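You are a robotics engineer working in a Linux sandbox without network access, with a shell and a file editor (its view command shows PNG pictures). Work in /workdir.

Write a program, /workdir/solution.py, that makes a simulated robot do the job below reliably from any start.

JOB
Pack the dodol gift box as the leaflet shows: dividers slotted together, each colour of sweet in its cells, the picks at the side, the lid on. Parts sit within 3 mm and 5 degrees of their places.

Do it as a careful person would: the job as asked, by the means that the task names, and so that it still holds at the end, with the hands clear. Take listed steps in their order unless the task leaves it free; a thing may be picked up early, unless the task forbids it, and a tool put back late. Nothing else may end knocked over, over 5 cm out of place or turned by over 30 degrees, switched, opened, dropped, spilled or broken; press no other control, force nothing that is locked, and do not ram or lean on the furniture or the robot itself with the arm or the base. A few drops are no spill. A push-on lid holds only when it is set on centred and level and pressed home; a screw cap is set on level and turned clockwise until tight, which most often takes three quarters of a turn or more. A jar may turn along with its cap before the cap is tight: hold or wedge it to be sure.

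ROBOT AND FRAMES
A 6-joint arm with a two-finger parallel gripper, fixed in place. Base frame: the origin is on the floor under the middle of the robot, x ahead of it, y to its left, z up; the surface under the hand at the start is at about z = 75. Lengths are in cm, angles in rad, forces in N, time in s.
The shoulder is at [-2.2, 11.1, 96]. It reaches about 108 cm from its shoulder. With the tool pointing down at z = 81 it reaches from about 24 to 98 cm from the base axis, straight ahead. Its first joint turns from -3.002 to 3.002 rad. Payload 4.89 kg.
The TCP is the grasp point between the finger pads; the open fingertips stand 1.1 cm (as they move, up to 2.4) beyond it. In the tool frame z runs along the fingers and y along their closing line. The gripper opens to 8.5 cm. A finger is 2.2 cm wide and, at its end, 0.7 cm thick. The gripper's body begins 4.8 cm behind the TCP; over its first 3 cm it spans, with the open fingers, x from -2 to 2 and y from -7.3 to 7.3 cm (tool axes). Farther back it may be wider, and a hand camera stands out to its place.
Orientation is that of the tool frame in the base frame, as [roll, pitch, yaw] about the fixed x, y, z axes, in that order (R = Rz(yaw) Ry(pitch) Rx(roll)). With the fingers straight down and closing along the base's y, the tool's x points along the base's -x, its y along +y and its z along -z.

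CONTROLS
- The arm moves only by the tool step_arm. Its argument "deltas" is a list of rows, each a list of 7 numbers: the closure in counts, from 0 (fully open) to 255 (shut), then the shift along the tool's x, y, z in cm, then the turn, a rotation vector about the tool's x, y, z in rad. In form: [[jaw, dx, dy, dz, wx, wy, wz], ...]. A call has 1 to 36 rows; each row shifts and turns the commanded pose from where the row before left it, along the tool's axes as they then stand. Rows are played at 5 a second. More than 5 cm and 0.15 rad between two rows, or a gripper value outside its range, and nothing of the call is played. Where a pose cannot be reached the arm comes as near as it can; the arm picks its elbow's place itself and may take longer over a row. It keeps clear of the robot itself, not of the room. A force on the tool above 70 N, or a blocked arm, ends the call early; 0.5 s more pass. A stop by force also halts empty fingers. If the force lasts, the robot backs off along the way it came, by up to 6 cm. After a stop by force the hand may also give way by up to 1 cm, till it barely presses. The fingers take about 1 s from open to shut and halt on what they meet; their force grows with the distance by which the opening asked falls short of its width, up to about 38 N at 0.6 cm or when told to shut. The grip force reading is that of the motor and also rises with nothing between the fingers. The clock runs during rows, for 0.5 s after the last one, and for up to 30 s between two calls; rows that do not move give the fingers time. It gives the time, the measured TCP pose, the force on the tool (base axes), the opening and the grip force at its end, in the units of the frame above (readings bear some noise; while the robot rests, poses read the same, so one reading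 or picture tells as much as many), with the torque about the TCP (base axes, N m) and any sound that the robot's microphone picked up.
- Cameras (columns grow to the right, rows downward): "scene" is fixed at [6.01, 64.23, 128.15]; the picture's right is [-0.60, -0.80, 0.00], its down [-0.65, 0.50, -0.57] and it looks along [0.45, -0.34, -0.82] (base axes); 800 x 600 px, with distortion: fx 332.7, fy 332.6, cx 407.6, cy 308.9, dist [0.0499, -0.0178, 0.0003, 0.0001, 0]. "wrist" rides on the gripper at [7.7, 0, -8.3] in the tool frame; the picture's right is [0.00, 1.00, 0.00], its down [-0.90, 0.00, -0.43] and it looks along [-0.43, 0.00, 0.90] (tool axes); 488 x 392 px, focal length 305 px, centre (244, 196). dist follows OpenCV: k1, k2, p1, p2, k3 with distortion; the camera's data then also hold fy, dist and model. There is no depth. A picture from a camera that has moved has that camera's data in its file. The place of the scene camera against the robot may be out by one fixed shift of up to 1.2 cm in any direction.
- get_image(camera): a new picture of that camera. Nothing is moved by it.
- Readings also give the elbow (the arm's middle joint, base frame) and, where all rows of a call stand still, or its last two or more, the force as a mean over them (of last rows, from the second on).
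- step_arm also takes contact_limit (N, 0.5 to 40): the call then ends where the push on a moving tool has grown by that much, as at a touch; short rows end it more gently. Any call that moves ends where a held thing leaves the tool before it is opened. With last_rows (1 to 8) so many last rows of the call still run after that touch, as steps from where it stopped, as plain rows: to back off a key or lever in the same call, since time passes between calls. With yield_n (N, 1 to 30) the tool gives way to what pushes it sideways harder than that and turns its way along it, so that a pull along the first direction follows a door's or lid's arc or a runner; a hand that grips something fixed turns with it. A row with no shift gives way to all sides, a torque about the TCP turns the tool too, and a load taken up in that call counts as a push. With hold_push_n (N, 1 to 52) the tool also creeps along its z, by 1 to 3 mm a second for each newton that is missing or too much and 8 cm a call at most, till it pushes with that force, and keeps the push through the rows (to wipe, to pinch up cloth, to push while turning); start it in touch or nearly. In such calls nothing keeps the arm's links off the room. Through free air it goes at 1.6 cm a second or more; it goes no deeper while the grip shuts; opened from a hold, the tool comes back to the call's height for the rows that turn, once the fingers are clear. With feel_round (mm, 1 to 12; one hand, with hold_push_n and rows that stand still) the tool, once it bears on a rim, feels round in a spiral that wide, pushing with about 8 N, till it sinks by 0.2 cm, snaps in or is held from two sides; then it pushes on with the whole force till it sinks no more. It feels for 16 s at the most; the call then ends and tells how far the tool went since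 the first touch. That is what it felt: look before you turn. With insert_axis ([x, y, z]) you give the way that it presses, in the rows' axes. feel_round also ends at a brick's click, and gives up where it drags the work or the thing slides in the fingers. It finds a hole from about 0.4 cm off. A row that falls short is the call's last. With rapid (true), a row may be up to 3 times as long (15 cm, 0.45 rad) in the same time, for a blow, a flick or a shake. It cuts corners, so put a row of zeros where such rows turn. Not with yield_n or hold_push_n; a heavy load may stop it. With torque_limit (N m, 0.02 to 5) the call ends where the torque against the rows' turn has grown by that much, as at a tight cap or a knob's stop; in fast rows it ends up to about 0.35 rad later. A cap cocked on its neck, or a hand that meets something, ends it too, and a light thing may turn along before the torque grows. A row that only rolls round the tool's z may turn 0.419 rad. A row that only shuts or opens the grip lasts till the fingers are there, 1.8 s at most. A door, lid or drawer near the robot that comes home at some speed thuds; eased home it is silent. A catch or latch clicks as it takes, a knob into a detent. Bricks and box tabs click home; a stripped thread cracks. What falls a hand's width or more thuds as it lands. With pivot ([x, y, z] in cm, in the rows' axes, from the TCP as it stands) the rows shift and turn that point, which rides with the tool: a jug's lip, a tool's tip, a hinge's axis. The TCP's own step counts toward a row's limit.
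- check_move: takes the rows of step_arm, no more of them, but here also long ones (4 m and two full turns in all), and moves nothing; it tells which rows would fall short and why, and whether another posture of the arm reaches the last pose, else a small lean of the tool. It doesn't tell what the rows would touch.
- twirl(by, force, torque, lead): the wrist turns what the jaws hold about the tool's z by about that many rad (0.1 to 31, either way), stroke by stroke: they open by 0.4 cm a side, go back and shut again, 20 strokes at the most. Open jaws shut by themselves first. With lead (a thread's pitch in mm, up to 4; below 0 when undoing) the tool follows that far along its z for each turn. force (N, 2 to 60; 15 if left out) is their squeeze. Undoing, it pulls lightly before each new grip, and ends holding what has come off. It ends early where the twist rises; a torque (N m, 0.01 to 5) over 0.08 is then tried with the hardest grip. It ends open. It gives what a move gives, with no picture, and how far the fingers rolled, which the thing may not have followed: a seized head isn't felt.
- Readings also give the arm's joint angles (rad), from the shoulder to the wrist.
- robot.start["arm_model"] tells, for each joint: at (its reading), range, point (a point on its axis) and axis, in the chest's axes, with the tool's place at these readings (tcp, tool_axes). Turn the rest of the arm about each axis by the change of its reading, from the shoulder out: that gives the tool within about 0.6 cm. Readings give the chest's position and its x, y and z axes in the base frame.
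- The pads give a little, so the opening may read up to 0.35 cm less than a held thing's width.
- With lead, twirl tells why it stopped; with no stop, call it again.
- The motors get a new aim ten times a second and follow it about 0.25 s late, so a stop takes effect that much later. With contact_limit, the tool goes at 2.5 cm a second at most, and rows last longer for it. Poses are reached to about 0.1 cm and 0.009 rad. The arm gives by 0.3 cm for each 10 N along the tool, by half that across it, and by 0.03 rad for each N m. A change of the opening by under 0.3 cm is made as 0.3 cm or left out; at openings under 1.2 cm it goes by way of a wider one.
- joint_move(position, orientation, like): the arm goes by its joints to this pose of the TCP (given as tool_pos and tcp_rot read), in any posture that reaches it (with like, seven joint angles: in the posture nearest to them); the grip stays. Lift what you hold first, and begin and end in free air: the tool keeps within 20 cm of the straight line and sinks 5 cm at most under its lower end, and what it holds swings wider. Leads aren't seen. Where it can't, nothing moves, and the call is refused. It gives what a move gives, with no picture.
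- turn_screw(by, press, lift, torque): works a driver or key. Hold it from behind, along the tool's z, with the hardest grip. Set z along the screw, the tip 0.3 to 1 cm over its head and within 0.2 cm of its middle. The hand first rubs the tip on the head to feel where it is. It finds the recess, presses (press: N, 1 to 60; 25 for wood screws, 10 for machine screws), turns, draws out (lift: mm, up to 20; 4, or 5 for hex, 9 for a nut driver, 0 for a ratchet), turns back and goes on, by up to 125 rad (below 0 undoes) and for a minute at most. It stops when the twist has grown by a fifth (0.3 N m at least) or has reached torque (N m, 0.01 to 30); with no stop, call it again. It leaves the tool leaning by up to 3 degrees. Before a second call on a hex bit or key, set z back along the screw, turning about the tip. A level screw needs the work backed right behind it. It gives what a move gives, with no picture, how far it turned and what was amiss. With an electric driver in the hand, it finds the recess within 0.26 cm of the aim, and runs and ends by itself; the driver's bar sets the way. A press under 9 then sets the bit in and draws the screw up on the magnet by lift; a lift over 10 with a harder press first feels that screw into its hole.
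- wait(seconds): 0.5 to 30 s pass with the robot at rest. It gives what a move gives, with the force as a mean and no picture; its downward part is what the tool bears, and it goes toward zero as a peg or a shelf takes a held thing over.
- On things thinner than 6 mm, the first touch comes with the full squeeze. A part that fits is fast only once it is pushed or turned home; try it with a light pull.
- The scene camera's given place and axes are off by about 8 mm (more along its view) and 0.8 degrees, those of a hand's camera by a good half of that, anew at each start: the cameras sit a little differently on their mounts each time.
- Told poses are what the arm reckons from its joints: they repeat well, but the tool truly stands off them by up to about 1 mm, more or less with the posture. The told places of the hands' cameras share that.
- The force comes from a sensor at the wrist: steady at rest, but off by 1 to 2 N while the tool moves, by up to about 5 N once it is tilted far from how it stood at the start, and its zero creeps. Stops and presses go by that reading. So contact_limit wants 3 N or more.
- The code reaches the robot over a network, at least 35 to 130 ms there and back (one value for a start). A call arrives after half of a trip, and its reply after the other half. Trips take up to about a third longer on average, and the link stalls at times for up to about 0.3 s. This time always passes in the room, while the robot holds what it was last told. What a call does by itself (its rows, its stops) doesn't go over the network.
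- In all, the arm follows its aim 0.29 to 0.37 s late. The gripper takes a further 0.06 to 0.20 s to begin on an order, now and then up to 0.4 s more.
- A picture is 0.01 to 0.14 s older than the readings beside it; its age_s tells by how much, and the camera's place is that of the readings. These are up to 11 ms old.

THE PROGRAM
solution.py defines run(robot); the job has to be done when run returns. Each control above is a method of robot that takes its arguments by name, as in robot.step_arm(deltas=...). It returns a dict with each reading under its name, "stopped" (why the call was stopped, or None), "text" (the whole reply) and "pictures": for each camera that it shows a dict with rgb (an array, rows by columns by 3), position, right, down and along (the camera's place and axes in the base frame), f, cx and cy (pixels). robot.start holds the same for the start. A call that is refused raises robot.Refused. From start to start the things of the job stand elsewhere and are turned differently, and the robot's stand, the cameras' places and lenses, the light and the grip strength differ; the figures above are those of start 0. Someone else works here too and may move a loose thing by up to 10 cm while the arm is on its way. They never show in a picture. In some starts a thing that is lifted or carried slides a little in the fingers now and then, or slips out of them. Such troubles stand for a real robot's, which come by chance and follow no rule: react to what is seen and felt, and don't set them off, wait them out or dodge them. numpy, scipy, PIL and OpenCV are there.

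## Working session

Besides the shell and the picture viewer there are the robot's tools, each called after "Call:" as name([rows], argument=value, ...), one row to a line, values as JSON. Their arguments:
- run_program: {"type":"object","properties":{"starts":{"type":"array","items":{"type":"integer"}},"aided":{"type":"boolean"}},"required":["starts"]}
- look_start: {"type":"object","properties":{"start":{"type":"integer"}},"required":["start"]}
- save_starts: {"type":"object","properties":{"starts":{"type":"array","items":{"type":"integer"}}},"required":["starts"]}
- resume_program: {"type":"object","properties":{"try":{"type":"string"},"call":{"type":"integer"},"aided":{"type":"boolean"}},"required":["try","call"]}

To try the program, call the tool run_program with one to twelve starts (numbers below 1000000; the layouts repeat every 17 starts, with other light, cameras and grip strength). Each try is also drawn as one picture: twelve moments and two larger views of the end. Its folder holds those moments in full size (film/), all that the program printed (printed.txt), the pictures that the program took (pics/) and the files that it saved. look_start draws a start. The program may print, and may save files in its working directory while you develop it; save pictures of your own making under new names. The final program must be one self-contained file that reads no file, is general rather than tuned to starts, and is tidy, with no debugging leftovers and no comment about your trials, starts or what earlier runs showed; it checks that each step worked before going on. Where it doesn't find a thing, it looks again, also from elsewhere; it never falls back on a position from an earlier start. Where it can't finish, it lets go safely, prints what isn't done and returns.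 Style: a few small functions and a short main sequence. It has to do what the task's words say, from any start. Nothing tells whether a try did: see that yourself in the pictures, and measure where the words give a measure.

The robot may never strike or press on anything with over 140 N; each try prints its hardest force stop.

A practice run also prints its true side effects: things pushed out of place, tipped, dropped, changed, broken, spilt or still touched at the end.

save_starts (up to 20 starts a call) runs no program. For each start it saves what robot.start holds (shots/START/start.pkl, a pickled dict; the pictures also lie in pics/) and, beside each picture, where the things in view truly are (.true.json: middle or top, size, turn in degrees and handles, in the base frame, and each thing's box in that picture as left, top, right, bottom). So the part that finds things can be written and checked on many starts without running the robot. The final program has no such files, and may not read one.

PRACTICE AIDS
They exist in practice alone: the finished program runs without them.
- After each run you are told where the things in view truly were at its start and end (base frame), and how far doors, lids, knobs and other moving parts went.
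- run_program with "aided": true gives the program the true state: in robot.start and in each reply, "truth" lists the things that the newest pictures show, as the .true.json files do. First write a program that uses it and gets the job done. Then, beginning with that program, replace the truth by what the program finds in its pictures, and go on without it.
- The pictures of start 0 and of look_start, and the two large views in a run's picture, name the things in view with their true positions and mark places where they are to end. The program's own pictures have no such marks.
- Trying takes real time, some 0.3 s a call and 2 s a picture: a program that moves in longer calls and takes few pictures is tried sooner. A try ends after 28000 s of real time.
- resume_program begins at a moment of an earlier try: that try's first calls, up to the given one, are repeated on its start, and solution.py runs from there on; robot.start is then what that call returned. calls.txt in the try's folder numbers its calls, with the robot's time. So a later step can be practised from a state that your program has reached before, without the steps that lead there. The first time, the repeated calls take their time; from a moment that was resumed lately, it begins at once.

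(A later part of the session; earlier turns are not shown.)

```bash
cd /workdir && cat src/a_geo.py src/b_vision.py src/c_things.py
```

```text
"""Pack the dodol gift box: dividers, sweets by colour, bamboo picks, lid.

Everything is found with the wrist camera. A thing is first spotted by a flat template
and then measured by fitting the outline of a 3D model to the edges in the pictures.
Poses are 4 x 4 matrices in the base frame, in cm. A thing's origin is the middle of its foot.
The hand's frame is the tool's frame turned over: z up, the camera on the side of -x.
"""
from copy import copy
from dataclasses import dataclass
from itertools import product

import cv2
import numpy as np
from numpy.linalg import inv, norm
from scipy.spatial import ConvexHull
from scipy.spatial.transform import Rotation

TABLE = 75.0
UP = np.array([0.0, 0.0, 1.0])


# ---------------------------------------------------------------- poses

def pose(x=0.0, y=0.0, z=0.0, rx=0.0, ry=0.0, rz=0.0):
    """A shift and a rotation vector as a matrix."""
    m = np.eye(4)
    m[:3, :3], m[:3, 3] = Rotation.from_rotvec([rx, ry, rz]).as_matrix(), (x, y, z)
    return m


def twist(m):
    """The six numbers of a pose."""
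    return np.r_[m[:3, 3], Rotation.from_matrix(m[:3, :3]).as_rotvec()]


def moved(m, points):
    return points @ m[:3, :3].T + m[:3, 3]


def wrap(angle, period=2 * np.pi):
    return (angle + period / 2) % period - period / 2


def yaw_of(m):
    return np.arctan2(m[1, 0], m[0, 0])


def tilt_of(m):
    return np.arccos(np.clip(m[2, 2], -1, 1))


def apart(a, b):
    return norm(a[:2, 3] - b[:2, 3])


def bearing(m):
    """The direction in which a place lies from the robot."""
    return np.arctan2(m[1, 3], m[0, 3])


def swing(m):
    """How far a pose is turned from facing away from the robot."""
    return wrap(yaw_of(m) - bearing(m))

# ---------------------------------------------------------------- pictures

HUES = {'red': 0.0, 'brown': 1.0, 'gold': 1.3, 'green': 2.15, 'purple': -0.9}


def shade(rgb, colour):
    """How strongly each pixel shows a hue, whatever the light; for 'white', how bright it is."""
    log = np.log(rgb + 8)
    if colour not in HUES:
        return log.mean(-1)
    chroma = (log[..., 0] - log[..., 1] + 1j * (log[..., 1] - log[..., 2])) * np.exp(-1j * HUES[colour])
    lit = np.clip(rgb[..., 1] / 50 - 0.5, 0, 1) if colour == 'gold' else 1     # deep shadows look golden too
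    return np.maximum(chroma.real - abs(chroma.imag), 0) * lit


class Solid:
    """A convex piece of a model, with points along its edges."""

    def __init__(self, corners, colour=None, step=0.4):
        hull = ConvexHull(corners)
        self.colour, self.corners, self.planes, rows = colour, hull.points, hull.equations, []
        for i, j in ((i, j) for i, near in enumerate(hull.neighbors) for j in near if i < j):
            one, other = self.planes[i, :3], self.planes[j, :3]
            if one @ other < 0.999:
                a, b = hull.points[np.intersect1d(hull.simplices[i], hull.simplices[j])]
                n = max(round(norm(b - a) / step), min(4, int(norm(b - a) / 0.07) * (step < 0.25)), 1)
                rows += [(a + (b - a) * (k + 0.5) / n, (b - a) / norm(b - a), one, other) for k in range(n)]
        self.points, self.tangents, self.one, self.other = np.array(rows).transpose(1, 0, 2)

    def outline(self, eye):
        """Which edge points lie on the outline as seen from the eye, leaving out edges seen end on."""
        sight = eye - self.points
        aslant = abs((sight * self.tangents).sum(1)) < 0.97 * norm(sight, axis=1)
        return aslant & ((sight * self.one).sum(1) * (sight * self.other).sum(1) < 0)

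    def depth(self, eye, rays):
        """Where each ray enters the solid, in lengths of the ray; infinite where it misses."""
        slope = rays @ self.planes[:, :3].T + 1e-12
        t = -(self.planes @ [*eye, 1]) / slope
        enter, leave = np.where(slope < 0, t, 0).max(1), np.where(slope > 0, t, np.inf).min(1)
        return np.where(enter < leave, enter, np.inf)


class Rim(Solid):
    """A thin bright ring, such as the edge of a paper cup."""

    def __init__(self, radius, height):
        self.colour = 'rim'
        self.one = self.other = ring(1, 0, 48)
        self.points = self.corners = ring(radius, height, 48)
        self.tangents = np.cross(UP, self.one)

    def outline(self, eye):
        return np.ones(len(self.points), bool)

    def depth(self, eye, rays):
        return np.full(len(rays), np.inf)


def block(x, y, z, colour=None, step=0.4):
    return Solid(list(product(x, y, z)), colour, step)


def ring(radius, height, count):
    a = np.arange(count) * 2 * np.pi / count
    return np.c_[radius * np.cos(a), radius * np.sin(a), np.full(count, height)]


def fingertip(gap):
    """How far the fingertips stand beyond the TCP."""
    return np.interp(gap, [1.6, 2.6, 3.85, 4.85, 6.25, 8.5], [2.42, 2.39, 2.27, 2.15, 1.85, 1.1])


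def told_pose(picture):
    u, _, vt = np.linalg.svd(np.c_[picture['right'], picture['down'], picture['along']])
    m = pose(*picture['position'])
    m[:3, :3] = u @ vt
    return m


class Camera:
    """The wrist camera: where the hand is from it as told, its colour balance and how it truly sits on its mount."""

    def __init__(self, to_hand):
        self.to_hand, self.gain, self.mount = to_hand, np.ones(3), np.eye(4)


class View:
    """One picture with the poses of the camera and of the hand."""

    def __init__(self, picture, gap, camera):
        self.raw, self.camera = picture['rgb'].astype(np.float32), camera
        self.f, self.centre = picture['f'], np.array([picture['cx'], picture['cy']])
        self.told = told_pose(picture)
        self.hand = self.told @ camera.to_hand
        tip = fingertip(gap)
        self.hidden = [moved(self.hand, np.array(list(product(x, side * (gap / 2 + np.array(y)), z))))
                       for side in (1, -1) for x, y, z in (((-1.2, 1.2), (-0.05, 1.4), (-tip - 0.1, 3)),
                                                           ((-2.1, 2.1), (0.2, 6), (3.3 - tip, 4)))]

    def behind(self, model, at):
        """This view without what a thing hides."""
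        view = copy(self)
        view.hidden = self.hidden + [moved(at, solid.corners) for solid in model]
        return view

    def eye(self, mount=None):
        return self.told @ (self.camera.mount if mount is None else mount)

    def pixels(self, points, mount=None):
        p = moved(inv(self.eye(mount)), points)
        return self.centre + self.f * p[..., :2] / np.maximum(p[..., 2:], 0.1)

    def rays(self, uv):
        return np.c_[(uv - self.centre) / self.f, np.ones(len(uv))] @ self.eye()[:3, :3].T

    def clear(self, uv):
        """Which pixels lie in the picture and are not hidden by the fingers or by what they hold."""
        mask = np.pad(np.ones(np.array(self.raw.shape[:2]) - 4, np.uint8), 2)
        for corners in self.hidden:
            cv2.fillConvexPoly(mask, cv2.convexHull(np.int32(self.pixels(corners))), 0)
        return cv2.remap(mask, np.float32(uv).reshape(-1, uv.shape[-2], 2), None, cv2.INTER_NEAREST).reshape(uv.shape[:-1]) > 0

    def colours(self, uv):
        return self.camera.gain * cv2.remap(self.raw, uv.astype(np.float32), None, cv2.INTER_LINEAR,
                                            borderMode=cv2.BORDER_REPLICATE)


def white_balance(views):
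    """Gains that make the brightest things (mats, paper, the box's floor) grey."""
    rgb = np.vstack([view.raw.reshape(-1, 3)[::7] for view in views])
    white = np.median(rgb[rgb.min(1) > np.percentile(rgb.min(1), 90)], 0)
    return 190 / white


# ---------------------------------------------------------------- measuring by outlines

def outline(model, at, view):
    """The visible outline of a model: its points, their pixels, outward normals and colours."""
    eye, found = moved(inv(at), view.eye()[:3, 3]), []
    for solid in model:
        on = solid.outline(eye)
        if not on.any():
            continue
        points = solid.points[on]
        uv, ahead, outward = (view.pixels(moved(at, points + 0.01 * d))
                              for d in (0, solid.tangents[on], (solid.one + solid.other)[on]))
        normal = (ahead - uv)[:, ::-1] * (1, -1)
        normal *= (np.sign(((outward - uv) * normal).sum(1)) / (norm(normal, axis=1) + 1e-9))[:, None]
        keep = view.clear(uv + 2 * normal) & view.clear(uv - 2 * normal)
        rays = view.rays(np.vstack([uv + 0.2 * normal, uv + 2.5 * normal])) @ at[:3, :3]
        far = norm(points - eye, axis=1) / norm(rays, axis=1).reshape(2, -1)
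        for other in model:
            if other is not solid and other.colour != 'cup':
                depth = other.depth(eye, rays).reshape(2, -1)
                keep &= (np.isinf(depth) if other.colour == solid.colour else depth > far - 0.3).all(0)
        found.append((points[keep], uv[keep], normal[keep], np.full(keep.sum(), solid.colour, object)))
    return [np.concatenate(column) for column in zip(*found)]


def clearness(rgb, colour):
    """How much each place of some colour profiles looks like the edge of a part (1 is plain to see)."""
    if colour == 'cup':
        return norm(np.log((rgb[:, 1:-7] + 8) / (rgb[:, 7:-1] + 8)), axis=2) / 0.6
    f = shade(rgb, colour)
    if colour == 'rim':
        return (f[:, 4:-4] - np.maximum(f[:, :-8], f[:, 8:])) / 0.15
    return (f[:, 1:-7] - f[:, 7:-1]) / (0.3 if colour in HUES else 0.15)


def find_edges(view, uv, normal, colour, reach):
    """How far along each normal the picture shows the edge (px), and how clearly (0 to 1)."""
    s = np.arange(-reach - 2, reach + 2.1, 0.5)
    line, side = uv[:, None] + s[:, None] * normal[:, None], normal[:, None, ::-1] * (1, -1)
    rgb = np.mean([view.colours(line + k * side) for k in (-1.2, 0, 1.2)], 0)
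    clear = np.zeros((len(uv), len(s) - 8))
    for name in set(colour):
        clear[colour == name] = clearness(rgb[colour == name], name)
    best, rows = (clear * (1 - 0.4 * (s[4:-4] / reach) ** 2)).argmax(1), np.arange(len(uv))
    near = rgb[rows[:, None], best[:, None] + np.arange(9)]
    slope = np.maximum(np.einsum('nkc,nc->nk', np.diff(near, axis=1), near[:, 8] - near[:, 0]), 0) ** 2
    fine = slope @ np.arange(-1.75, 2, 0.5) / (slope.sum(1) + 1e-6)
    return s[best + 4] + fine * (colour != 'rim'), np.clip(clear[rows, best], 0, 1)


def share(confirmed, normals):
    """How much of an outline is confirmed; short edges count nearly as much as long ones."""
    sector = np.int32(np.round(np.arctan2(*normals.T) * 4 / np.pi)) % 8
    weight = 1 / (np.bincount(sector)[sector] + 5)
    return confirmed @ weight / max(weight.sum(), 1.5)


def fit(model, at, views, freedom, reaches=(8, 4, 2, 2), mount_freedom=(0,) * 6):
    """Move a model until its outline lies on the edges in the views.

    freedom: how far the pose may be off along and about the thing's axes (0 holds it).
    Returns the pose and the share of the outline that the pictures confirm.
    """
    spread, camera = np.r_[freedom, mount_freedom], views[0].camera
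    free, x, first, mount = np.flatnonzero(spread), np.zeros(12), at, camera.mount
    for reach in reaches:
        seen = []
        for view in views:
            points, uv, normal, colour = outline(model, at, view)
            if len(uv):
                offset, weight = find_edges(view, uv, normal, colour, reach)
                seen.append((view, points, uv + offset[:, None] * normal, normal, weight))
        if not seen:
            return at, 0.0

        def misfit(x):
            thing, sitting = first @ pose(*x[:6]), mount @ pose(*x[6:])
            return np.concatenate([((view.pixels(moved(thing, points), sitting) - uv) * normal).sum(1)
                                   for view, points, uv, normal, _ in seen])

        weight, error = np.concatenate([s[4] for s in seen]), misfit(x)
        slopes = np.array([misfit(x + 1e-4 * np.eye(12)[k]) - error for k in free]).T / 1e-4
        step = np.zeros(len(free))
        for scale in np.geomspace(reach, 0.2 * reach, 6):
            trust = weight ** 2 / (1 + ((error + slopes @ step) / scale) ** 2) ** 2
            step = -np.linalg.solve(slopes.T * trust @ slopes + np.diag(spread[free] ** -2.0),
                                    slopes.T * trust @ error + x[free] / spread[free] ** 2)
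        x[free] += step
        at, camera.mount = first @ pose(*x[:6]), mount @ pose(*x[6:])
    return at, share(weight * np.exp(-(error + slopes @ step) ** 2 / 2), np.vstack([s[3] for s in seen]))


# ---------------------------------------------------------------- spotting by templates

def spot(view, kind, near=None, radius=36, count=5):
    """The likeliest rough poses of a kind of thing in a view, best first."""
    middle = view.eye()[:2, 3] + 18 * view.hand[:2, 0] if near is None else near[:2, 3]
    span, k = (np.arange(-round(4 * r), round(4 * r) + 1) / 4 for r in (radius + kind.reach, kind.reach))
    x, y = np.meshgrid(middle[0] + span, middle[1] + span)
    uv = view.pixels(np.dstack([x, y, np.full_like(x, kind.level + kind.plane)]))
    seen, rgb = view.clear(uv), view.colours(uv)
    if not seen.any():
        return []
    rgb[~seen] = np.median(rgb[seen], 0)
    maps = [np.float32(shade(rgb, colour)) for colour, *_ in kind.marks]
    best, best_yaw = np.zeros(x.shape), np.zeros(x.shape)
    for yaw in np.arange(0, np.pi, 0.8 / kind.reach if kind.reach > 4 else np.pi):
        along, across = np.cos(yaw) * k + np.sin(yaw) * k[:, None], np.cos(yaw) * k[:, None] - np.sin(yaw) * k
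        score = np.inf
        for picture, (_, (a, b), *bands, contrast) in zip(maps, kind.marks):
            d = np.maximum(abs(along) - a, abs(across) - b)
            on, off = ((d > low) & (d < high) for low, high in bands)
            score = np.minimum(score, cv2.filter2D(picture, -1, (on / on.sum() - off / off.sum()) / contrast))
        best_yaw[score > best], best = yaw, np.maximum(best, score)
    best[(np.hypot(x - middle[0], y - middle[1]) > radius) | ~seen] = 0
    found = []
    while len(found) < count and best.max() > 0.6:
        i = np.unravel_index(best.argmax(), best.shape)
        found.append(pose(x[i], y[i], kind.level, rz=best_yaw[i]))
        along, across, _ = moved(inv(found[-1]), np.dstack([x, y, 0 * x])).transpose(2, 0, 1)
        best[(abs(along) < kind.reach) & (abs(across) < 2.5)] = 0
    return found

# ---------------------------------------------------------------- the things

@dataclass(eq=False)
class Kind:
    """A kind of thing: its shape, and how it is spotted and measured."""
    name: str
    model: list
    half: tuple         # its half length and half width
    reach: float        # the radius of its template
    level: float        # the usual height of its foot
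    plane: float        # the height of its marks over its foot
    marks: list         # (colour, half sizes, band of distances that shows it, band that doesn't, contrast)
    freedom: tuple      # how far a rough pose may be off
    guesses: tuple = (np.eye(4),)
    sure: float = 0.55  # the share of its outline that has to be confirmed

    def distance(self, at, point):
        """How far a point lies beside such a thing."""
        return norm(np.maximum(abs(moved(inv(at), point)[:2]) - self.half, 0))


def frame(x, y, width, z):
    """Four red bars round a rectangle of half sizes x and y."""
    return [bar for s in (1, -1) for bar in (block((s * x, s * (x - width)), (-y, y), z, 'red'),
                                             block((-x, x), (s * y, s * (y - width)), z, 'red'))]


def sweet_kind(colour):
    pyramid = np.vstack([ring(1.42, 0.86, 3), ring(-0.81, 0.86, 3), ring(0.86, 1.9, 3), ring(0, 2.86, 1)])
    cup = np.vstack([ring(1.65, 0, 24), ring(1.885, 1.63, 24)])
    leans = [(0, 0), *ring(0.4, 0, 6)[:, :2]]
    guesses = [pose(z=1.5) @ pose(rx=rx, ry=ry) @ pose(z=-1.5, rz=k * np.pi / 6) for rx, ry in leans for k in range(4)]
    return Kind(colour + ' sweet', [Solid(pyramid, colour, 0.2), Rim(1.9, 1.63), Solid(cup, 'cup', 0.3)],
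                (1.9, 1.9), 3, TABLE + 0.6, 1.5, [(colour, (0, 0), (-1, 0.9), (1.9, 2.6), 0.35)],
                (0.4, 0.4, 0.4, 0.15, 0.15, 0.3), guesses, 0.5)


def divider_kind(name, slots, bar):
    teeth = [block(x, (-0.15, 0.15), slots, 'gold', 0.2) for x in ((-8.35, -3.06), (-2.64, 2.64), (3.06, 8.35))]
    return Kind(name, [block((-8.35, 8.35), (-0.15, 0.15), bar, 'gold', 0.2), *teeth], (8.35, 0.15), 9.5, TABLE + 0.8, 1.6,
                [('gold', (8.2, 0.15), (-1, 0), (1.4, 2.0), 0.3)], (0.5, 0.5, 0.3, 0.03, 0.02, 0.05),
                [pose(x) for x in (-1.5, 0, 1.5)], 0.62)


BOX = Kind('box', [*frame(9.95, 8.7, 0.25, (0, 4)), block((7.2, 7.45), (-8.45, 8.45), (0.4, 2.4), 'red'),
                   block((-9.7, 9.7), (-8.45, 8.45), (0, 0.4), 'floor')], (9.95, 8.7), 13, TABLE, 4,
           [('red', (9.95, 8.7), (-0.4, 0.05), (-7, -4.5), 0.4)], (1, 1, 0, 0, 0, 0.1),
           (np.eye(4), pose(rz=np.pi)), 0.45)
LID = Kind('lid', [*frame(10.34, 9.09, 1.45, (1.79, 1.95)), *frame(10.34, 9.09, 0.25, (0, 1.95)),
                   block((-10.34, 10.34), (-0.6, 0.6), (1.95, 2.03), 'gold')], (10.34, 9.09), 13, TABLE + 0.8, 2,
           [('red', (10.35, 9.1), (-1.3, -0.2), (-4, -2.5), 0.5), ('gold', (9.5, 0.3), (-1, 0), (2, 3), 0.4)],
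           (0.6, 0.6, 0.5, 0.05, 0.05, 0.05))
PACKET = Kind('packet of picks', [block((-6.5, 6.5), (-0.8, 0.8), (1.59, 1.6), 'white', 0.2)], (6.5, 0.8), 8, TABLE + 0.4, 1.6,
              [('white', (6.5, 0.8), (-0.35, -0.05), (0.2, 0.7), 0.15), ('white', (3.8, 0.3), (0.2, 0.45), (-1, 0), 0.1)],
              (0.5, 0.5, 0.5, 0.03, 0.06, 0.05), [pose(x, y) for x in (-2, 0, 2) for y in (-1.1, 0, 1.1)], 0.75)
SLOTS_UP = divider_kind('divider with slots up', (1, 2), (0, 1))
SLOTS_DOWN = divider_kind('divider with slots down', (0, 1), (1, 2))
SWEETS = {colour: sweet_kind(colour) for colour in ('brown', 'green', 'purple')}


def measure(kind, rough, views, reach=8):
    """The best fit from a rough pose, and the share of the outline that confirms it."""
    tries = [fit(kind.model, rough @ guess, views, kind.freedom, (reach, reach / 2, 3)) for guess in kind.guesses]
    return fit(kind.model, max(tries, key=lambda t: t[1])[0], views, kind.freedom, (3, 2, 2))
```

```bash
cd /workdir && cat src/d_arm.py src/e_plan.py src/f_job.py; cat dev/wrap.py dev/lib.py dev/lg.py mk.sh
```

```text
# ---------------------------------------------------------------- the arm

FLIP = pose(ry=np.pi)       # from the hand's frame to the tool's, and back


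class Mishap(Exception):
    """A step went wrong and has to be begun again."""


def path(start, goal, step):
    """Hand poses up to a goal. While the hand turns it draws in, clear of the leaflet."""
    first, last = (np.r_[m[:3, 3], twist(pose(rz=-yaw_of(m)) @ m)[3:], bearing(m) + swing(m)] for m in (start, goal))
    way = last - first
    count = int(max(norm(way[:3]) / step, norm(way[3:]) / min(0.09, 0.05 * step))) + 1
    bow = abs(way[6]) * np.interp(max(first[0], last[0]), (50, 65), (0, 4))
    for t in np.arange(1, count + 1) / count:
        x, y, z, *lean, yaw = first + t * way
        yield pose(x - bow * np.sin(np.pi * t), y, z, rz=yaw) @ pose(0, 0, 0, *lean)


class Arm:
    """Moves the hand to poses in the base frame and takes pictures."""

    def __init__(self, robot):
        self.robot, self.jaw = robot, 0
        self.read(robot.start)
        self.camera = Camera(inv(told_pose(robot.start['pictures']['wrist'])) @ self.hand)

    def read(self, reply):
        tool = pose(*reply['tool_pos'])
        tool[:3, :3] = Rotation.from_euler('xyz', reply['tcp_rot']).as_matrix()
        self.hand, self.gap = tool @ FLIP, reply['finger_gap']
        self.holding = reply['grasp_force'] > 3 and self.gap > 0.15

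    def rows(self, poses):
        tools = [m @ FLIP for m in (self.hand, *poses)]
        return [[self.jaw, *twist(inv(a) @ b).tolist()] for a, b in zip(tools, tools[1:])]

    def play(self, poses, **options):
        """Go through the poses; tells whether nothing stopped the hand."""
        rows = self.rows(poses)
        for k in range(0, len(rows), 36):
            reply = self.robot.step_arm(deltas=rows[k:k + 36], **options)
            self.read(reply)
            if reply['stopped']:
                return False
        return True

    def reaches(self, goal):
        rows = self.rows(path(self.hand, goal, 8))
        return len(rows) <= 36 and 'every row is in reach' in self.robot.check_move(deltas=rows)['text']

    def go(self, goal):
        """Move through free air, gently if something is held."""
        if not self.play([*path(self.hand, goal, 0.9 if self.holding else 3), goal, goal]):
            raise Mishap('a move was stopped')

    def feel(self, goal, force=4.0):
        """Go slowly and stop at a touch; returns how far short of the goal the hand is."""
        self.play(path(self.hand, goal, 0.3), contact_limit=force)
        return norm(goal[:3, 3] - self.hand[:3, 3])

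    def settle(self, goal, off):
        """Come to a pose exactly. The joints stick in tiny moves, so it is neared from all sides in turn."""
        for k in range(8):
            aside = goal @ pose(0.25 * np.cos(2.4 * k), 0.25 * np.sin(2.4 * k), 0.1, rz=0.02 * (-1) ** k)
            if not self.play([*path(self.hand, aside, 0.9), aside, goal, goal]):
                raise Mishap('a move was stopped')
            if off(self.hand) < 1:
                break

    def grip(self, jaw):
        self.jaw = jaw
        self.play([self.hand])

    def look(self):
        view = View(self.robot.get_image(camera='wrist')['pictures']['wrist'], self.gap, self.camera)
        self.hand = view.hand
        return view

# ---------------------------------------------------------------- the leaflet

@dataclass
class Hold:
    """How a kind of thing is held and set in."""
    jaws: tuple         # closures to approach, to hold and to let go
    width: float        # its width between the fingers
    tips: float         # the height of the fingertips over its foot
    back: float         # the hand is so far off its middle, to show its near end to the camera
    turns: int          # the number of turns in which it looks the same
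    slide: tuple        # how far it may have slid in the fingers
    play: tuple         # how exactly its ends are lined up, along and across it
    drop: float         # it is let go so far over its seat
    press: float = 0.0  # or pressed home with this force


@dataclass
class Step:
    kind: Kind
    hold: Hold
    place: np.ndarray               # in the frame of the box, whose x points to the side channel
    fingers: np.ndarray = None      # how the fingers stand to it, if not square

    def grips(self):
        """The hand's two poses in the thing's frame."""
        hold, stand = self.hold, np.eye(4) if self.fingers is None else self.fingers
        return [stand @ pose(rz=turn) @ pose(-hold.back, 0, hold.tips + fingertip(hold.width)) for turn in (0, np.pi)]


BY_FACES = Hold((195, 255, 215), 0.3, 0.85, 0.8, 2, (0.3, 0.05, 0, 0, 0, 0.005), (0.05, 0.04), 0.1)
BY_CUP = Hold((115, 152, 137), 3.8, 1.15, 0, 3, (0.3, 0.1, 0.3, 0.05, 0.15, 0.1), (0.06, 0.07), 1.0)
BY_SIDES = Hold((150, 217, 190), 1.6, 1.0, 0, 2, (0.3, 0.1, 0.1, 0, 0.02, 0.01), (0.08, 0.08), 2.75)
BY_TAB = Hold((170, 255, 170), 0.6, 2.6, 1.2, 2, (0.3, 0.1, 0.2, 0.01, 0.02, 0.01), (0.06, 0.07), 0, 10)
GRID, PITCH, FLOOR, RIM = -1.25, 5.715, 0.4, 4.0
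CELLS = {'brown': ((-1, 1), (0, 0), (1, -1)), 'green': ((0, 1), (1, 0), (-1, -1)), 'purple': ((1, 1), (-1, 0), (0, -1))}


def sweet_step(colour, i, j):
    """The fingers stand where the cell has no high wall; in a corner they stand aslant."""
    fingers = pose(rz=np.pi / 2) if i >= 0 else pose(rz=-j * np.pi / 4) @ pose(0.45 * abs(j))
    return Step(SWEETS[colour], BY_CUP, pose(GRID + i * PITCH, j * PITCH, FLOOR), fingers)


STEPS = [*(Step(SLOTS_UP, BY_FACES, pose(GRID, s * PITCH / 2, FLOOR)) for s in (1, -1)),
         *(Step(SLOTS_DOWN, BY_FACES, pose(GRID + s * PITCH / 2, 0, FLOOR, rz=np.pi / 2)) for s in (1, -1)),
         *(sweet_step(colour, i, j) for colour, cells in CELLS.items() for i, j in cells),
         Step(PACKET, BY_SIDES, pose(8.575, 0, FLOOR, rz=np.pi / 2)),
         Step(LID, BY_TAB, pose(0, 0, 2.35))]

# ---------------------------------------------------------------- finding things

LOOKOUTS = ((34, 52, 0), (34, 18, 0), (34, -16, 0), (60, -16, 0.15), (60, 18, 0.15), (58, 50, 0.2))
COUNTS = {LID: 0, SLOTS_UP: 4, PACKET: 2, **{kind: 3 for kind in SWEETS.values()}}
LEANS = (0, 0.15, 0.3, 0.45, 0.6)


def raised(m, height):
    return pose(z=height) @ m


def facing_out(m, z):
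    """A level pose at the place of another that faces away from the robot."""
    return pose(m[0, 3], m[1, 3], z, rz=bearing(m))


def sightings(kind, views, count):
    """Where things of a kind seem to be, and how surely; the surest first."""
    kept = []
    found = [measure(kind, rough, [view], 5) for view in views for rough in spot(view, kind, count=count + 1)]
    for at, sure in sorted(found, key=lambda f: -f[1]):
        if sure > 0.25 and all(kind.distance(other, at[:3, 3]) > 1.5 for other, _ in kept):
            kept.append((at, sure))
    return kept[:count + 1]


def box_in(views):
    """The box, which is not to be mistaken for its lid."""
    lids = [at for at, sure in sightings(LID, views, 0) if sure > 0.7]
    for at, _ in sightings(BOX, views, 2):
        if all(apart(at, lid) > 9 for lid in lids):
            return at
    raise Mishap('the box is not to be seen')


class Bench:
    """What the pictures have shown of the table."""

    def __init__(self, arm):
        self.arm, self.box, self.loose, self.packed, self.rounds = arm, None, [], [], 0

    def survey(self, kinds):
        """Look the whole table over, each time from other places."""
        arm, views = self.arm, []
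        arm.grip(0)
        shift, turn = ((0, 0), (6, 0.3), (3, -0.3))[self.rounds % 3]
        self.rounds += 1
        for x, y, lean in LOOKOUTS:
            arm.go(pose(x + shift, y, TABLE + 37, rz=turn) @ pose(ry=-lean))
            views.append(arm.look())
        if self.box is None:
            arm.camera.gain = white_balance(views)
            self.calibrate(box_in(views))
        elif fit(BOX.model, self.box, views, BOX.freedom)[1] < 0.3:
            self.box = box_in(views)
        self.loose = [e for e in self.loose if e[0] not in kinds]
        self.loose += [(kind, at, sure) for kind in kinds for at, sure in sightings(kind, views, COUNTS[kind])
                       if not self.is_packed(at)]

    def is_packed(self, at):
        return any(apart(at, self.box @ step.place) < 1.2 for step in self.packed)

    def calibrate(self, rough):
        """Learn how the camera sits on the hand, from four views of the box."""
        arm, views = self.arm, []
        for yaw, height, ahead in ((0, 19, 0), (-1.4, 17, 1), (1.4, 17, 1), (0.5, 24, 3)):
            arm.go(pose(*rough[:2, 3], TABLE + height, rz=yaw) @ pose(ahead))
            views.append(arm.look())
        box, _ = measure(BOX, rough, views[:1], 30)
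        box, sure = fit(BOX.model, box, views, (2, 2, 0, 0, 0, 0.1), (25, 20, 12, 8, 4, 2, 2), (0.6,) * 3 + (0.015,) * 3)
        if sure < 0.6:
            arm.camera.mount = np.eye(4)
            raise Mishap('the box could not be measured')
        self.box = box

    def track_box(self, view):
        """Measure the box anew, since it is light and gets nudged."""
        for reaches in ((8, 4, 2, 2), (30, 20, 10, 5, 2, 2)):
            box, sure = fit(BOX.model, self.box, [view], (0.5, 0.5, 0, 0, 0, 0.03), reaches)
            if sure > 0.3:
                self.box = box
                return
        raise Mishap('the box is not where it was')

    def inspect(self, kind, rough):
        """Look at a thing from near by and from its side; gives its pose and the view."""
        arm, height = self.arm, 8 + kind.reach
        middle = facing_out(rough, TABLE)
        if kind.reach > 4:
            middle = middle @ pose(rz=wrap(swing(rough) + np.pi / 2, np.pi))
        arm.grip(0)
        arm.go(first_in_reach(arm, [middle @ pose(ry=-lean) @ pose(-height / 4, 0, height) for lean in LEANS]))
        view = arm.look()
        rivals = (SLOTS_UP, SLOTS_DOWN) if kind in (SLOTS_UP, SLOTS_DOWN) else (kind,)
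        found = [(*measure(rival, start, [view], 12), rival) for rival in rivals
                 for start in (rough, *spot(view, kind, rough, 2, 1))]
        at, sure, rival = max(found, key=lambda f: f[1])
        return (at, view) if sure > kind.sure and rival is kind else None

    def find(self, kind):
        """A loose thing of this kind, the nearest of the surest first."""
        listed = SLOTS_UP if kind is SLOTS_DOWN else kind
        for entry in sorted((e for e in self.loose if e[0] is listed), key=lambda e: (e[2] < kind.sure, e[1][0, 3])):
            seen = self.inspect(kind, entry[1])
            if seen:
                self.loose = [e for e in self.loose if e is not entry]
                return seen
        raise Mishap(f'no {kind.name} was found')

    def room(self, point):
        """How far a point lies from everything known."""
        things = [(BOX, self.box), *((kind, at) for kind, at, sure in self.loose if sure > kind.sure)]
        return min(kind.distance(at, point) for kind, at in things)

    def free_spot(self):
        spots = [pose(x, y, TABLE) for x in range(38, 56, 3) for y in range(0, 32, 3)]
        return facing_out(max(spots, key=lambda m: self.room(m[:3, 3])), TABLE)


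def first_in_reach(arm, poses):
    for m in poses:
        if arm.reaches(m):
            return m
    raise Mishap('it is out of reach')


# ---------------------------------------------------------------- picking

def ways_to_take(bench, step, at):
    """Hand poses that take a thing, each with the thing's pose in the hand; the handiest first."""
    ways = []
    for k, grip in product(range(step.hold.turns), step.grips()):
        hand = at @ pose(rz=2 * np.pi * k / step.hold.turns) @ grip
        room = min(bench.room(moved(hand, np.array([0, side * (step.hold.width / 2 + 1.2), 0]))) for side in (1, -1))
        cost = swing(hand) ** 2 + swing(bench.box @ step.place @ grip) ** 2 + 6 * max(1.5 - room, 0)
        ways.append((cost, hand, inv(grip)))
    ways = [way[1:] for way in sorted(ways, key=lambda way: way[0])]
    if step.hold is BY_CUP:
        rim = at @ pose(z=1.6)
        hands = [facing_out(rim, rim[2, 3]) @ pose(ry=-lean) @ pose(z=1.8) for lean in LEANS[1:]]
        ways += [(hand, inv(hand) @ at) for hand in hands]
    return ways


def in_hand(arm, step, held, view):
    """The thing's pose in the hand, as a picture shows it."""
    if not arm.holding:
        raise Mishap(f'the {step.kind.name} is not in the fingers')
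    at, sure = fit(step.kind.model, view.hand @ held, [view], step.hold.slide, (24, 12, 6, 3, 2))
    if sure < 0.35:
        raise Mishap(f'the {step.kind.name} is not to be seen in the fingers')
    return inv(view.hand) @ at


def pick(bench, step):
    """Take a loose thing and lift it; gives its pose in the hand."""
    arm, kind = bench.arm, step.kind
    at, view = bench.find(kind)
    ways = ways_to_take(bench, step, at)
    hand = first_in_reach(arm, [hand for hand, _ in ways])
    held = next(held for way, held in ways if way is hand)
    arm.jaw = step.hold.jaws[0]
    arm.go(hand @ pose(z=8))
    views = [view, arm.look()]
    at, _ = fit(kind.model, hand @ held, views, kind.freedom, (12, 6, 3, 2, 2))
    if fit(kind.model, at, views[1:], (0.02,) * 2 + (0,) * 4, (3,))[1] < 0.35:
        raise Mishap(f'the {kind.name} is no longer there')
    hand = at @ inv(held)
    arm.go(hand @ pose(z=5))
    if arm.feel(hand) > 0.5:
        raise Mishap(f'the fingers met something beside the {kind.name}')
    arm.grip(step.hold.jaws[1])
    if not arm.holding or abs(arm.gap - step.hold.width) > 0.4:
        raise Mishap(f'the fingers missed the {kind.name}')
    held = inv(arm.hand) @ at
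    arm.go(hand @ pose(z=8))
    return in_hand(arm, step, held, arm.look())


# ---------------------------------------------------------------- placing

def set_down(arm, step, held, at):
    """Stand the held thing on the table and let go."""
    hand = at @ inv(held)
    arm.go(raised(hand, 8))
    arm.go(raised(hand, 3))
    arm.feel(raised(hand, -0.2))
    arm.grip(step.hold.jaws[0])
    arm.go(arm.hand @ pose(z=8))


def line_up(bench, step, held):
    """Bring the held thing exactly over its place, just over the rim; gives its pose in the hand."""
    arm, kind = bench.arm, step.kind
    for _ in range(5):
        view = arm.look()
        held = in_hand(arm, step, held, view)
        bench.track_box(view.behind(kind.model, view.hand @ held))
        over = raised(bench.box @ step.place, RIM + 0.5 - step.place[2, 3])

        def off(hand):
            x, y, z, _, _, turn = abs(twist(inv(over) @ hand @ held))
            return max(x / step.hold.play[0], (y + turn * kind.half[0]) / step.hold.play[1], z / 0.3)

        if off(arm.hand) < 1.2:
            break
        arm.settle(over @ inv(held), off)
    return held


def place(bench, step, held):
    """Set the held thing into its place and let go."""
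    arm, hold = bench.arm, step.hold
    arm.go(raised(bench.box @ step.place @ inv(held), RIM + 3.5 - step.place[2, 3]))
    for _ in range(6):
        held = line_up(bench, step, held)
        start = arm.hand
        depth = (start @ held)[2, 3] - TABLE - step.place[2, 3] - hold.drop
        if arm.feel(raised(start, -depth)) < 0.6:
            break
        arm.go(start)
    else:
        raise Mishap(f'the {step.kind.name} does not go in')
    if hold.press:
        arm.feel(raised(arm.hand, -1), hold.press)
    arm.grip(hold.jaws[2])
    arm.go(raised(arm.hand, 8))


def check(bench, step):
    """See that a thing sits in its place."""
    view, kind = bench.arm.look(), step.kind
    if kind is not LID:
        bench.track_box(view)
    at, sure = fit(kind.model, bench.box @ step.place, [view], (0.5, 0.5, 0, 0, 0, 0.1), (16, 8, 4, 2, 2))
    x, y, _, _, _, turn = twist(inv(bench.box @ step.place) @ at)
    if sure < 0.35 or np.hypot(x, y) > 0.27 or abs(turn) > np.radians(4.5):
        raise Mishap(f'the {kind.name} does not sit right')


# ---------------------------------------------------------------- the job

def pack(bench, step):
    """One step of the leaflet. A sweet that is held askew is first stood down and taken anew."""
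    held = pick(bench, step)
    if min(norm(twist(held @ grip)[3:]) for grip in step.grips()) > 0.14 and step.hold is BY_CUP:
        spot = bench.free_spot() @ pose(rz=yaw_of(held))
        set_down(bench.arm, step, held, spot)
        bench.loose.append((step.kind, spot, 1))
        held = pick(bench, step)
    place(bench, step, held)
    check(bench, step)
    bench.packed.append(step)


def run(robot):
    arm = Arm(robot)
    bench = Bench(arm)
    lost = True
    for step in STEPS:
        for _ in range(3):
            try:
                if lost:
                    bench.survey([SLOTS_UP if step.kind is SLOTS_DOWN else step.kind] if bench.loose else COUNTS)
                lost = False
                pack(bench, step)
                break
            except Mishap as mishap:
                print(f'Trying again: {mishap}.')
                lost = True
                arm.grip(step.hold.jaws[2])
                arm.play(path(arm.hand, raised(arm.hand, 8), 3))
        else:
            print('Not done:', ', '.join(step.kind.name for step in STEPS[len(bench.packed):]))
            break
    arm.play(path(arm.hand, pose(40, 15, TABLE + 30), 3))

# ================================================================ dev logging
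import pickle as _pk, time as _tm, traceback as _tb, sys as _sys
_LOG=open('log.txt','w'); _VIEWS=[]; _EV=[]; _N=[0]; _T=[0.0]
_print=print
def _p(*a):
    _print(f'[{_N[0]}]',*a,file=_LOG,flush=True)
print=lambda *a:_p('PRINT',*a)
def _f(m):
    t=twist(m); return '('+' '.join(f'{v:.2f}' for v in t[:3])+' | '+' '.join(f'{v:.1f}' for v in np.degrees(t[3:]))+')'
class _Proxy:
    def __init__(s,r): s.r=r; s.start=r.start; s.Refused=r.Refused; s.truth=None
    def __getattr__(s,n):
        f=getattr(s.r,n)
        def g(**k):
            _N[0]+=1; rep=f(**k); s.last=rep
            if rep.get('stopped'): _p('  STOP',rep['stopped'][:60],'t',rep.get('time'),rep.get('tool_pos'),'F',rep.get('force'),'T',rep.get('wrist_torque'),'gap',rep.get('finger_gap'))
            for l in rep.get('text','').split('\n'):
                if 'sound' in l or 'hear' in l: _p('  SOUND',l)
            return rep
        return g
_look=Arm.look
def _look2(s):
    v=_look(s); v.n=_N[0]; v.truth=s.robot.last.get('truth')
    _VIEWS.append(dict(n=v.n,hand=v.hand,gap=s.gap,told=v.told,truth=v.truth,by=_sys._getframe(1).f_code.co_name,mount=s.camera.mount,gain=s.camera.gain)); return v
Arm.look=_look2
_fit=fit
def _name(model):
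    return next((k.name for k in (BOX,LID,PACKET,SLOTS_UP,SLOTS_DOWN,*SWEETS.values()) if k.model is model),'?')
def fit(model,at,views,*a,**k):
    r=_fit(model,at,views,*a,**k); by=_sys._getframe(1).f_code.co_name
    up=_sys._getframe(2).f_code.co_name
    if by!='measure' or (up=='inspect' and a[1]==(3,2,2)):
        _p('  fit',by,_name(model),[v.n for v in views],f'{r[1]:.2f}','moved',_f(inv(at)@r[0]),'at',_f(r[0]) if by in('measure','calibrate') else '')
        _EV.append(dict(n=_N[0],by=by,name=_name(model),views=[v.n for v in views],init=at,at=r[0],sure=r[1]))
    return r
def _trace(o,n,show=lambda a,r:''):
    f=getattr(o,n) if o else globals()[n]
    def g(*a,**k):
        try: r=f(*a,**k)
        except Mishap as m:
            if not getattr(m,'told',0): _p('MISHAP in',n,m); m.told=1
            raise
        s=show(a,r)
        if s: _p(n,s)
        return r
    if o: setattr(o,n,g)
    else: globals()[n]=g
_trace(Arm,'feel',lambda a,r:f'short {r:.2f} z {a[0].hand[2,3]-75:.2f} F {a[0].robot.last["force"]}')
_trace(Arm,'grip',lambda a,r:f'{a[1]} gap {a[0].gap} {a[0].robot.last["grasp_force"]}N t {a[0].robot.last["time"]} {a[0].robot.last["tool_pos"]}' if a[1] in(255,152,217) else '')
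_trace(Arm,'settle',lambda a,r:f'off {a[2](a[0].hand):.2f}')
_trace(Bench,'survey',lambda a,r:'; '.join(f'{k.name[:7]} {m[0,3]:.0f},{m[1,3]:.0f} {s:.2f}' for k,m,s in a[0].loose)+' mount '+_f(a[0].arm.camera.mount))
_trace(None,'pick',lambda a,r:f'{a[1].kind.name} held '+_f(r))
_trace(None,'pack',lambda a,r:f'DONE {a[1].kind.name} ===========')
_run=run
def run(robot):
    t=_tm.time()
    try: _run(_Proxy(robot))
    except BaseException:
        _p(_tb.format_exc()); raise
    finally:
        _p('real',round(_tm.time()-t)); _pk.dump(dict(views=_VIEWS,ev=_EV),open('log.pkl','wb'))
import sys,glob,pickle,time,os
for f in sorted(glob.glob('/workdir/src/[a-z]_*.py')): exec(compile(open(f).read(),f,'exec'))
sys.path.insert(0,'/workdir/dev')
from mont import mont
NOM=np.eye(4); NOM[:3,:3]=np.array([[0,1,0],[-0.9023,0,-0.4311],[-0.4311,0,0.9023]]).T; NOM[:3,3]=[7.7,0,-8.3]
def tool_of(r):
    m=pose(*r['tool_pos']); m[:3,:3]=Rotation.from_euler('xyz',r['tcp_rot']).as_matrix(); return m@pose(ry=np.pi)
_Camera=Camera
def Camera(): return _Camera(inv(NOM)@FLIP)
def view(f,cam,gap=None):
    r=pickle.load(open(f,'rb')); v=View(r['pictures']['wrist'],r['arm']['finger_gap'] if 'arm' in r else gap,cam)
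    v.truth=r.get('truth'); v.name=f; return v
def tpose(t):
    h=t['size'][2]/2
    return pose(*t['centre'],0,0,np.radians(t['yaw']))@pose(z=-h)
def truths(views):
    T=[]
    for v in views:
        for t in v.truth or []:
            if not any(q['name']==t['name'] and norm(np.subtract(q['centre'],t['centre']))<1 for q in T): T.append(t)
    return T
def draw(v,model,at,s=2,crop=None,gain=1.0):
    im=cv2.resize(np.clip(v.raw*v.camera.gain*gain,0,255).astype(np.uint8)[...,::-1].copy(),None,fx=s,fy=s,interpolation=cv2.INTER_CUBIC)
    if model is not None:
        pts,uv,n,c=outline(model,at,v)
        for u in uv: cv2.circle(im,tuple(np.round((u+.5)*s-.5).astype(int).tolist()),1,(255,255,0),-1)
    if crop:
        c=np.round(v.pixels(moved(at,np.array([[0,0,1.5]])))[0]*s).astype(int); k=int(crop*s)
        im=cv2.copyMakeBorder(im,k,k,k,k,0); c=np.clip(c,0,[488*s,392*s]); im=im[c[1]:c[1]+2*k,c[0]:c[0]+2*k]
    return im
DIRS=[d for d in sorted(glob.glob('/workdir/runs/00[89]_*')) if not d.endswith('32')]
np.set_printoptions(suppress=True,linewidth=160,precision=3)
from lib import *
import json
KINDS={k.name:k for k in (BOX,LID,PACKET,SLOTS_UP,SLOTS_DOWN,*SWEETS.values())}
class Run:
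    def __init__(s,d):
        s.d=glob.glob(f'/workdir/runs/{d}')[0]; L=pickle.load(open(s.d+'/log.pkl','rb')); s.V={v['n']:v for v in L['views']}; s.ev=L['ev']
        fs=sorted(glob.glob(s.d+'/pics/*_wrist.png'),key=lambda f:int(os.path.basename(f).split('_')[0]))[1:]; s.F={n:f[:-4] for n,f in zip(s.V,fs)}
        if len(fs)!=len(s.V): print('pics',len(fs),len(s.V))
        s.cam=Camera(); s.cam.mount,s.cam.gain=L['views'][-1]['mount'],L['views'][-1]['gain']
    def view(s,n):
        f=s.F[n]; p=json.load(open(f+'.json')); p['rgb']=cv2.imread(f+'.png')[...,::-1]
        v=View(p,s.V[n]['gap'],s.cam); v.truth=s.V[n]['truth']; v.n=n; return v
    def fits(s,n,by=None): return [e for e in s.ev if e['n']==n and (by is None or e['by']==by)]
    def show(s,n,sc=1,crop=None,gain=1.0,by=None):
        v=s.view(n); im=draw(v,None,None,sc,gain=gain); at=None
        for e in s.fits(n,by):
            at=e['at']
            for u in outline(KINDS[e['name']].model,at,v)[1]: cv2.circle(im,tuple(np.round((u+.5)*sc-.5).astype(int).tolist()),1 if sc>1.5 else 0,(255,255,0),-1)
        if crop: im=im[int(crop[1]*sc):int(crop[3]*sc),int(crop[0]*sc):int(crop[2]*sc)].copy()
        cv2.putText(im,str(n),(3,14),0,0.5,(0,255,255),1); return im
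#!/bin/sh
cd /workdir; if [ "$1" = final ]; then cat src/*.py > solution.py; else cat src/*.py dev/wrap.py > solution.py; fi; python3 -c "import solution" && wc -l solution.py
```

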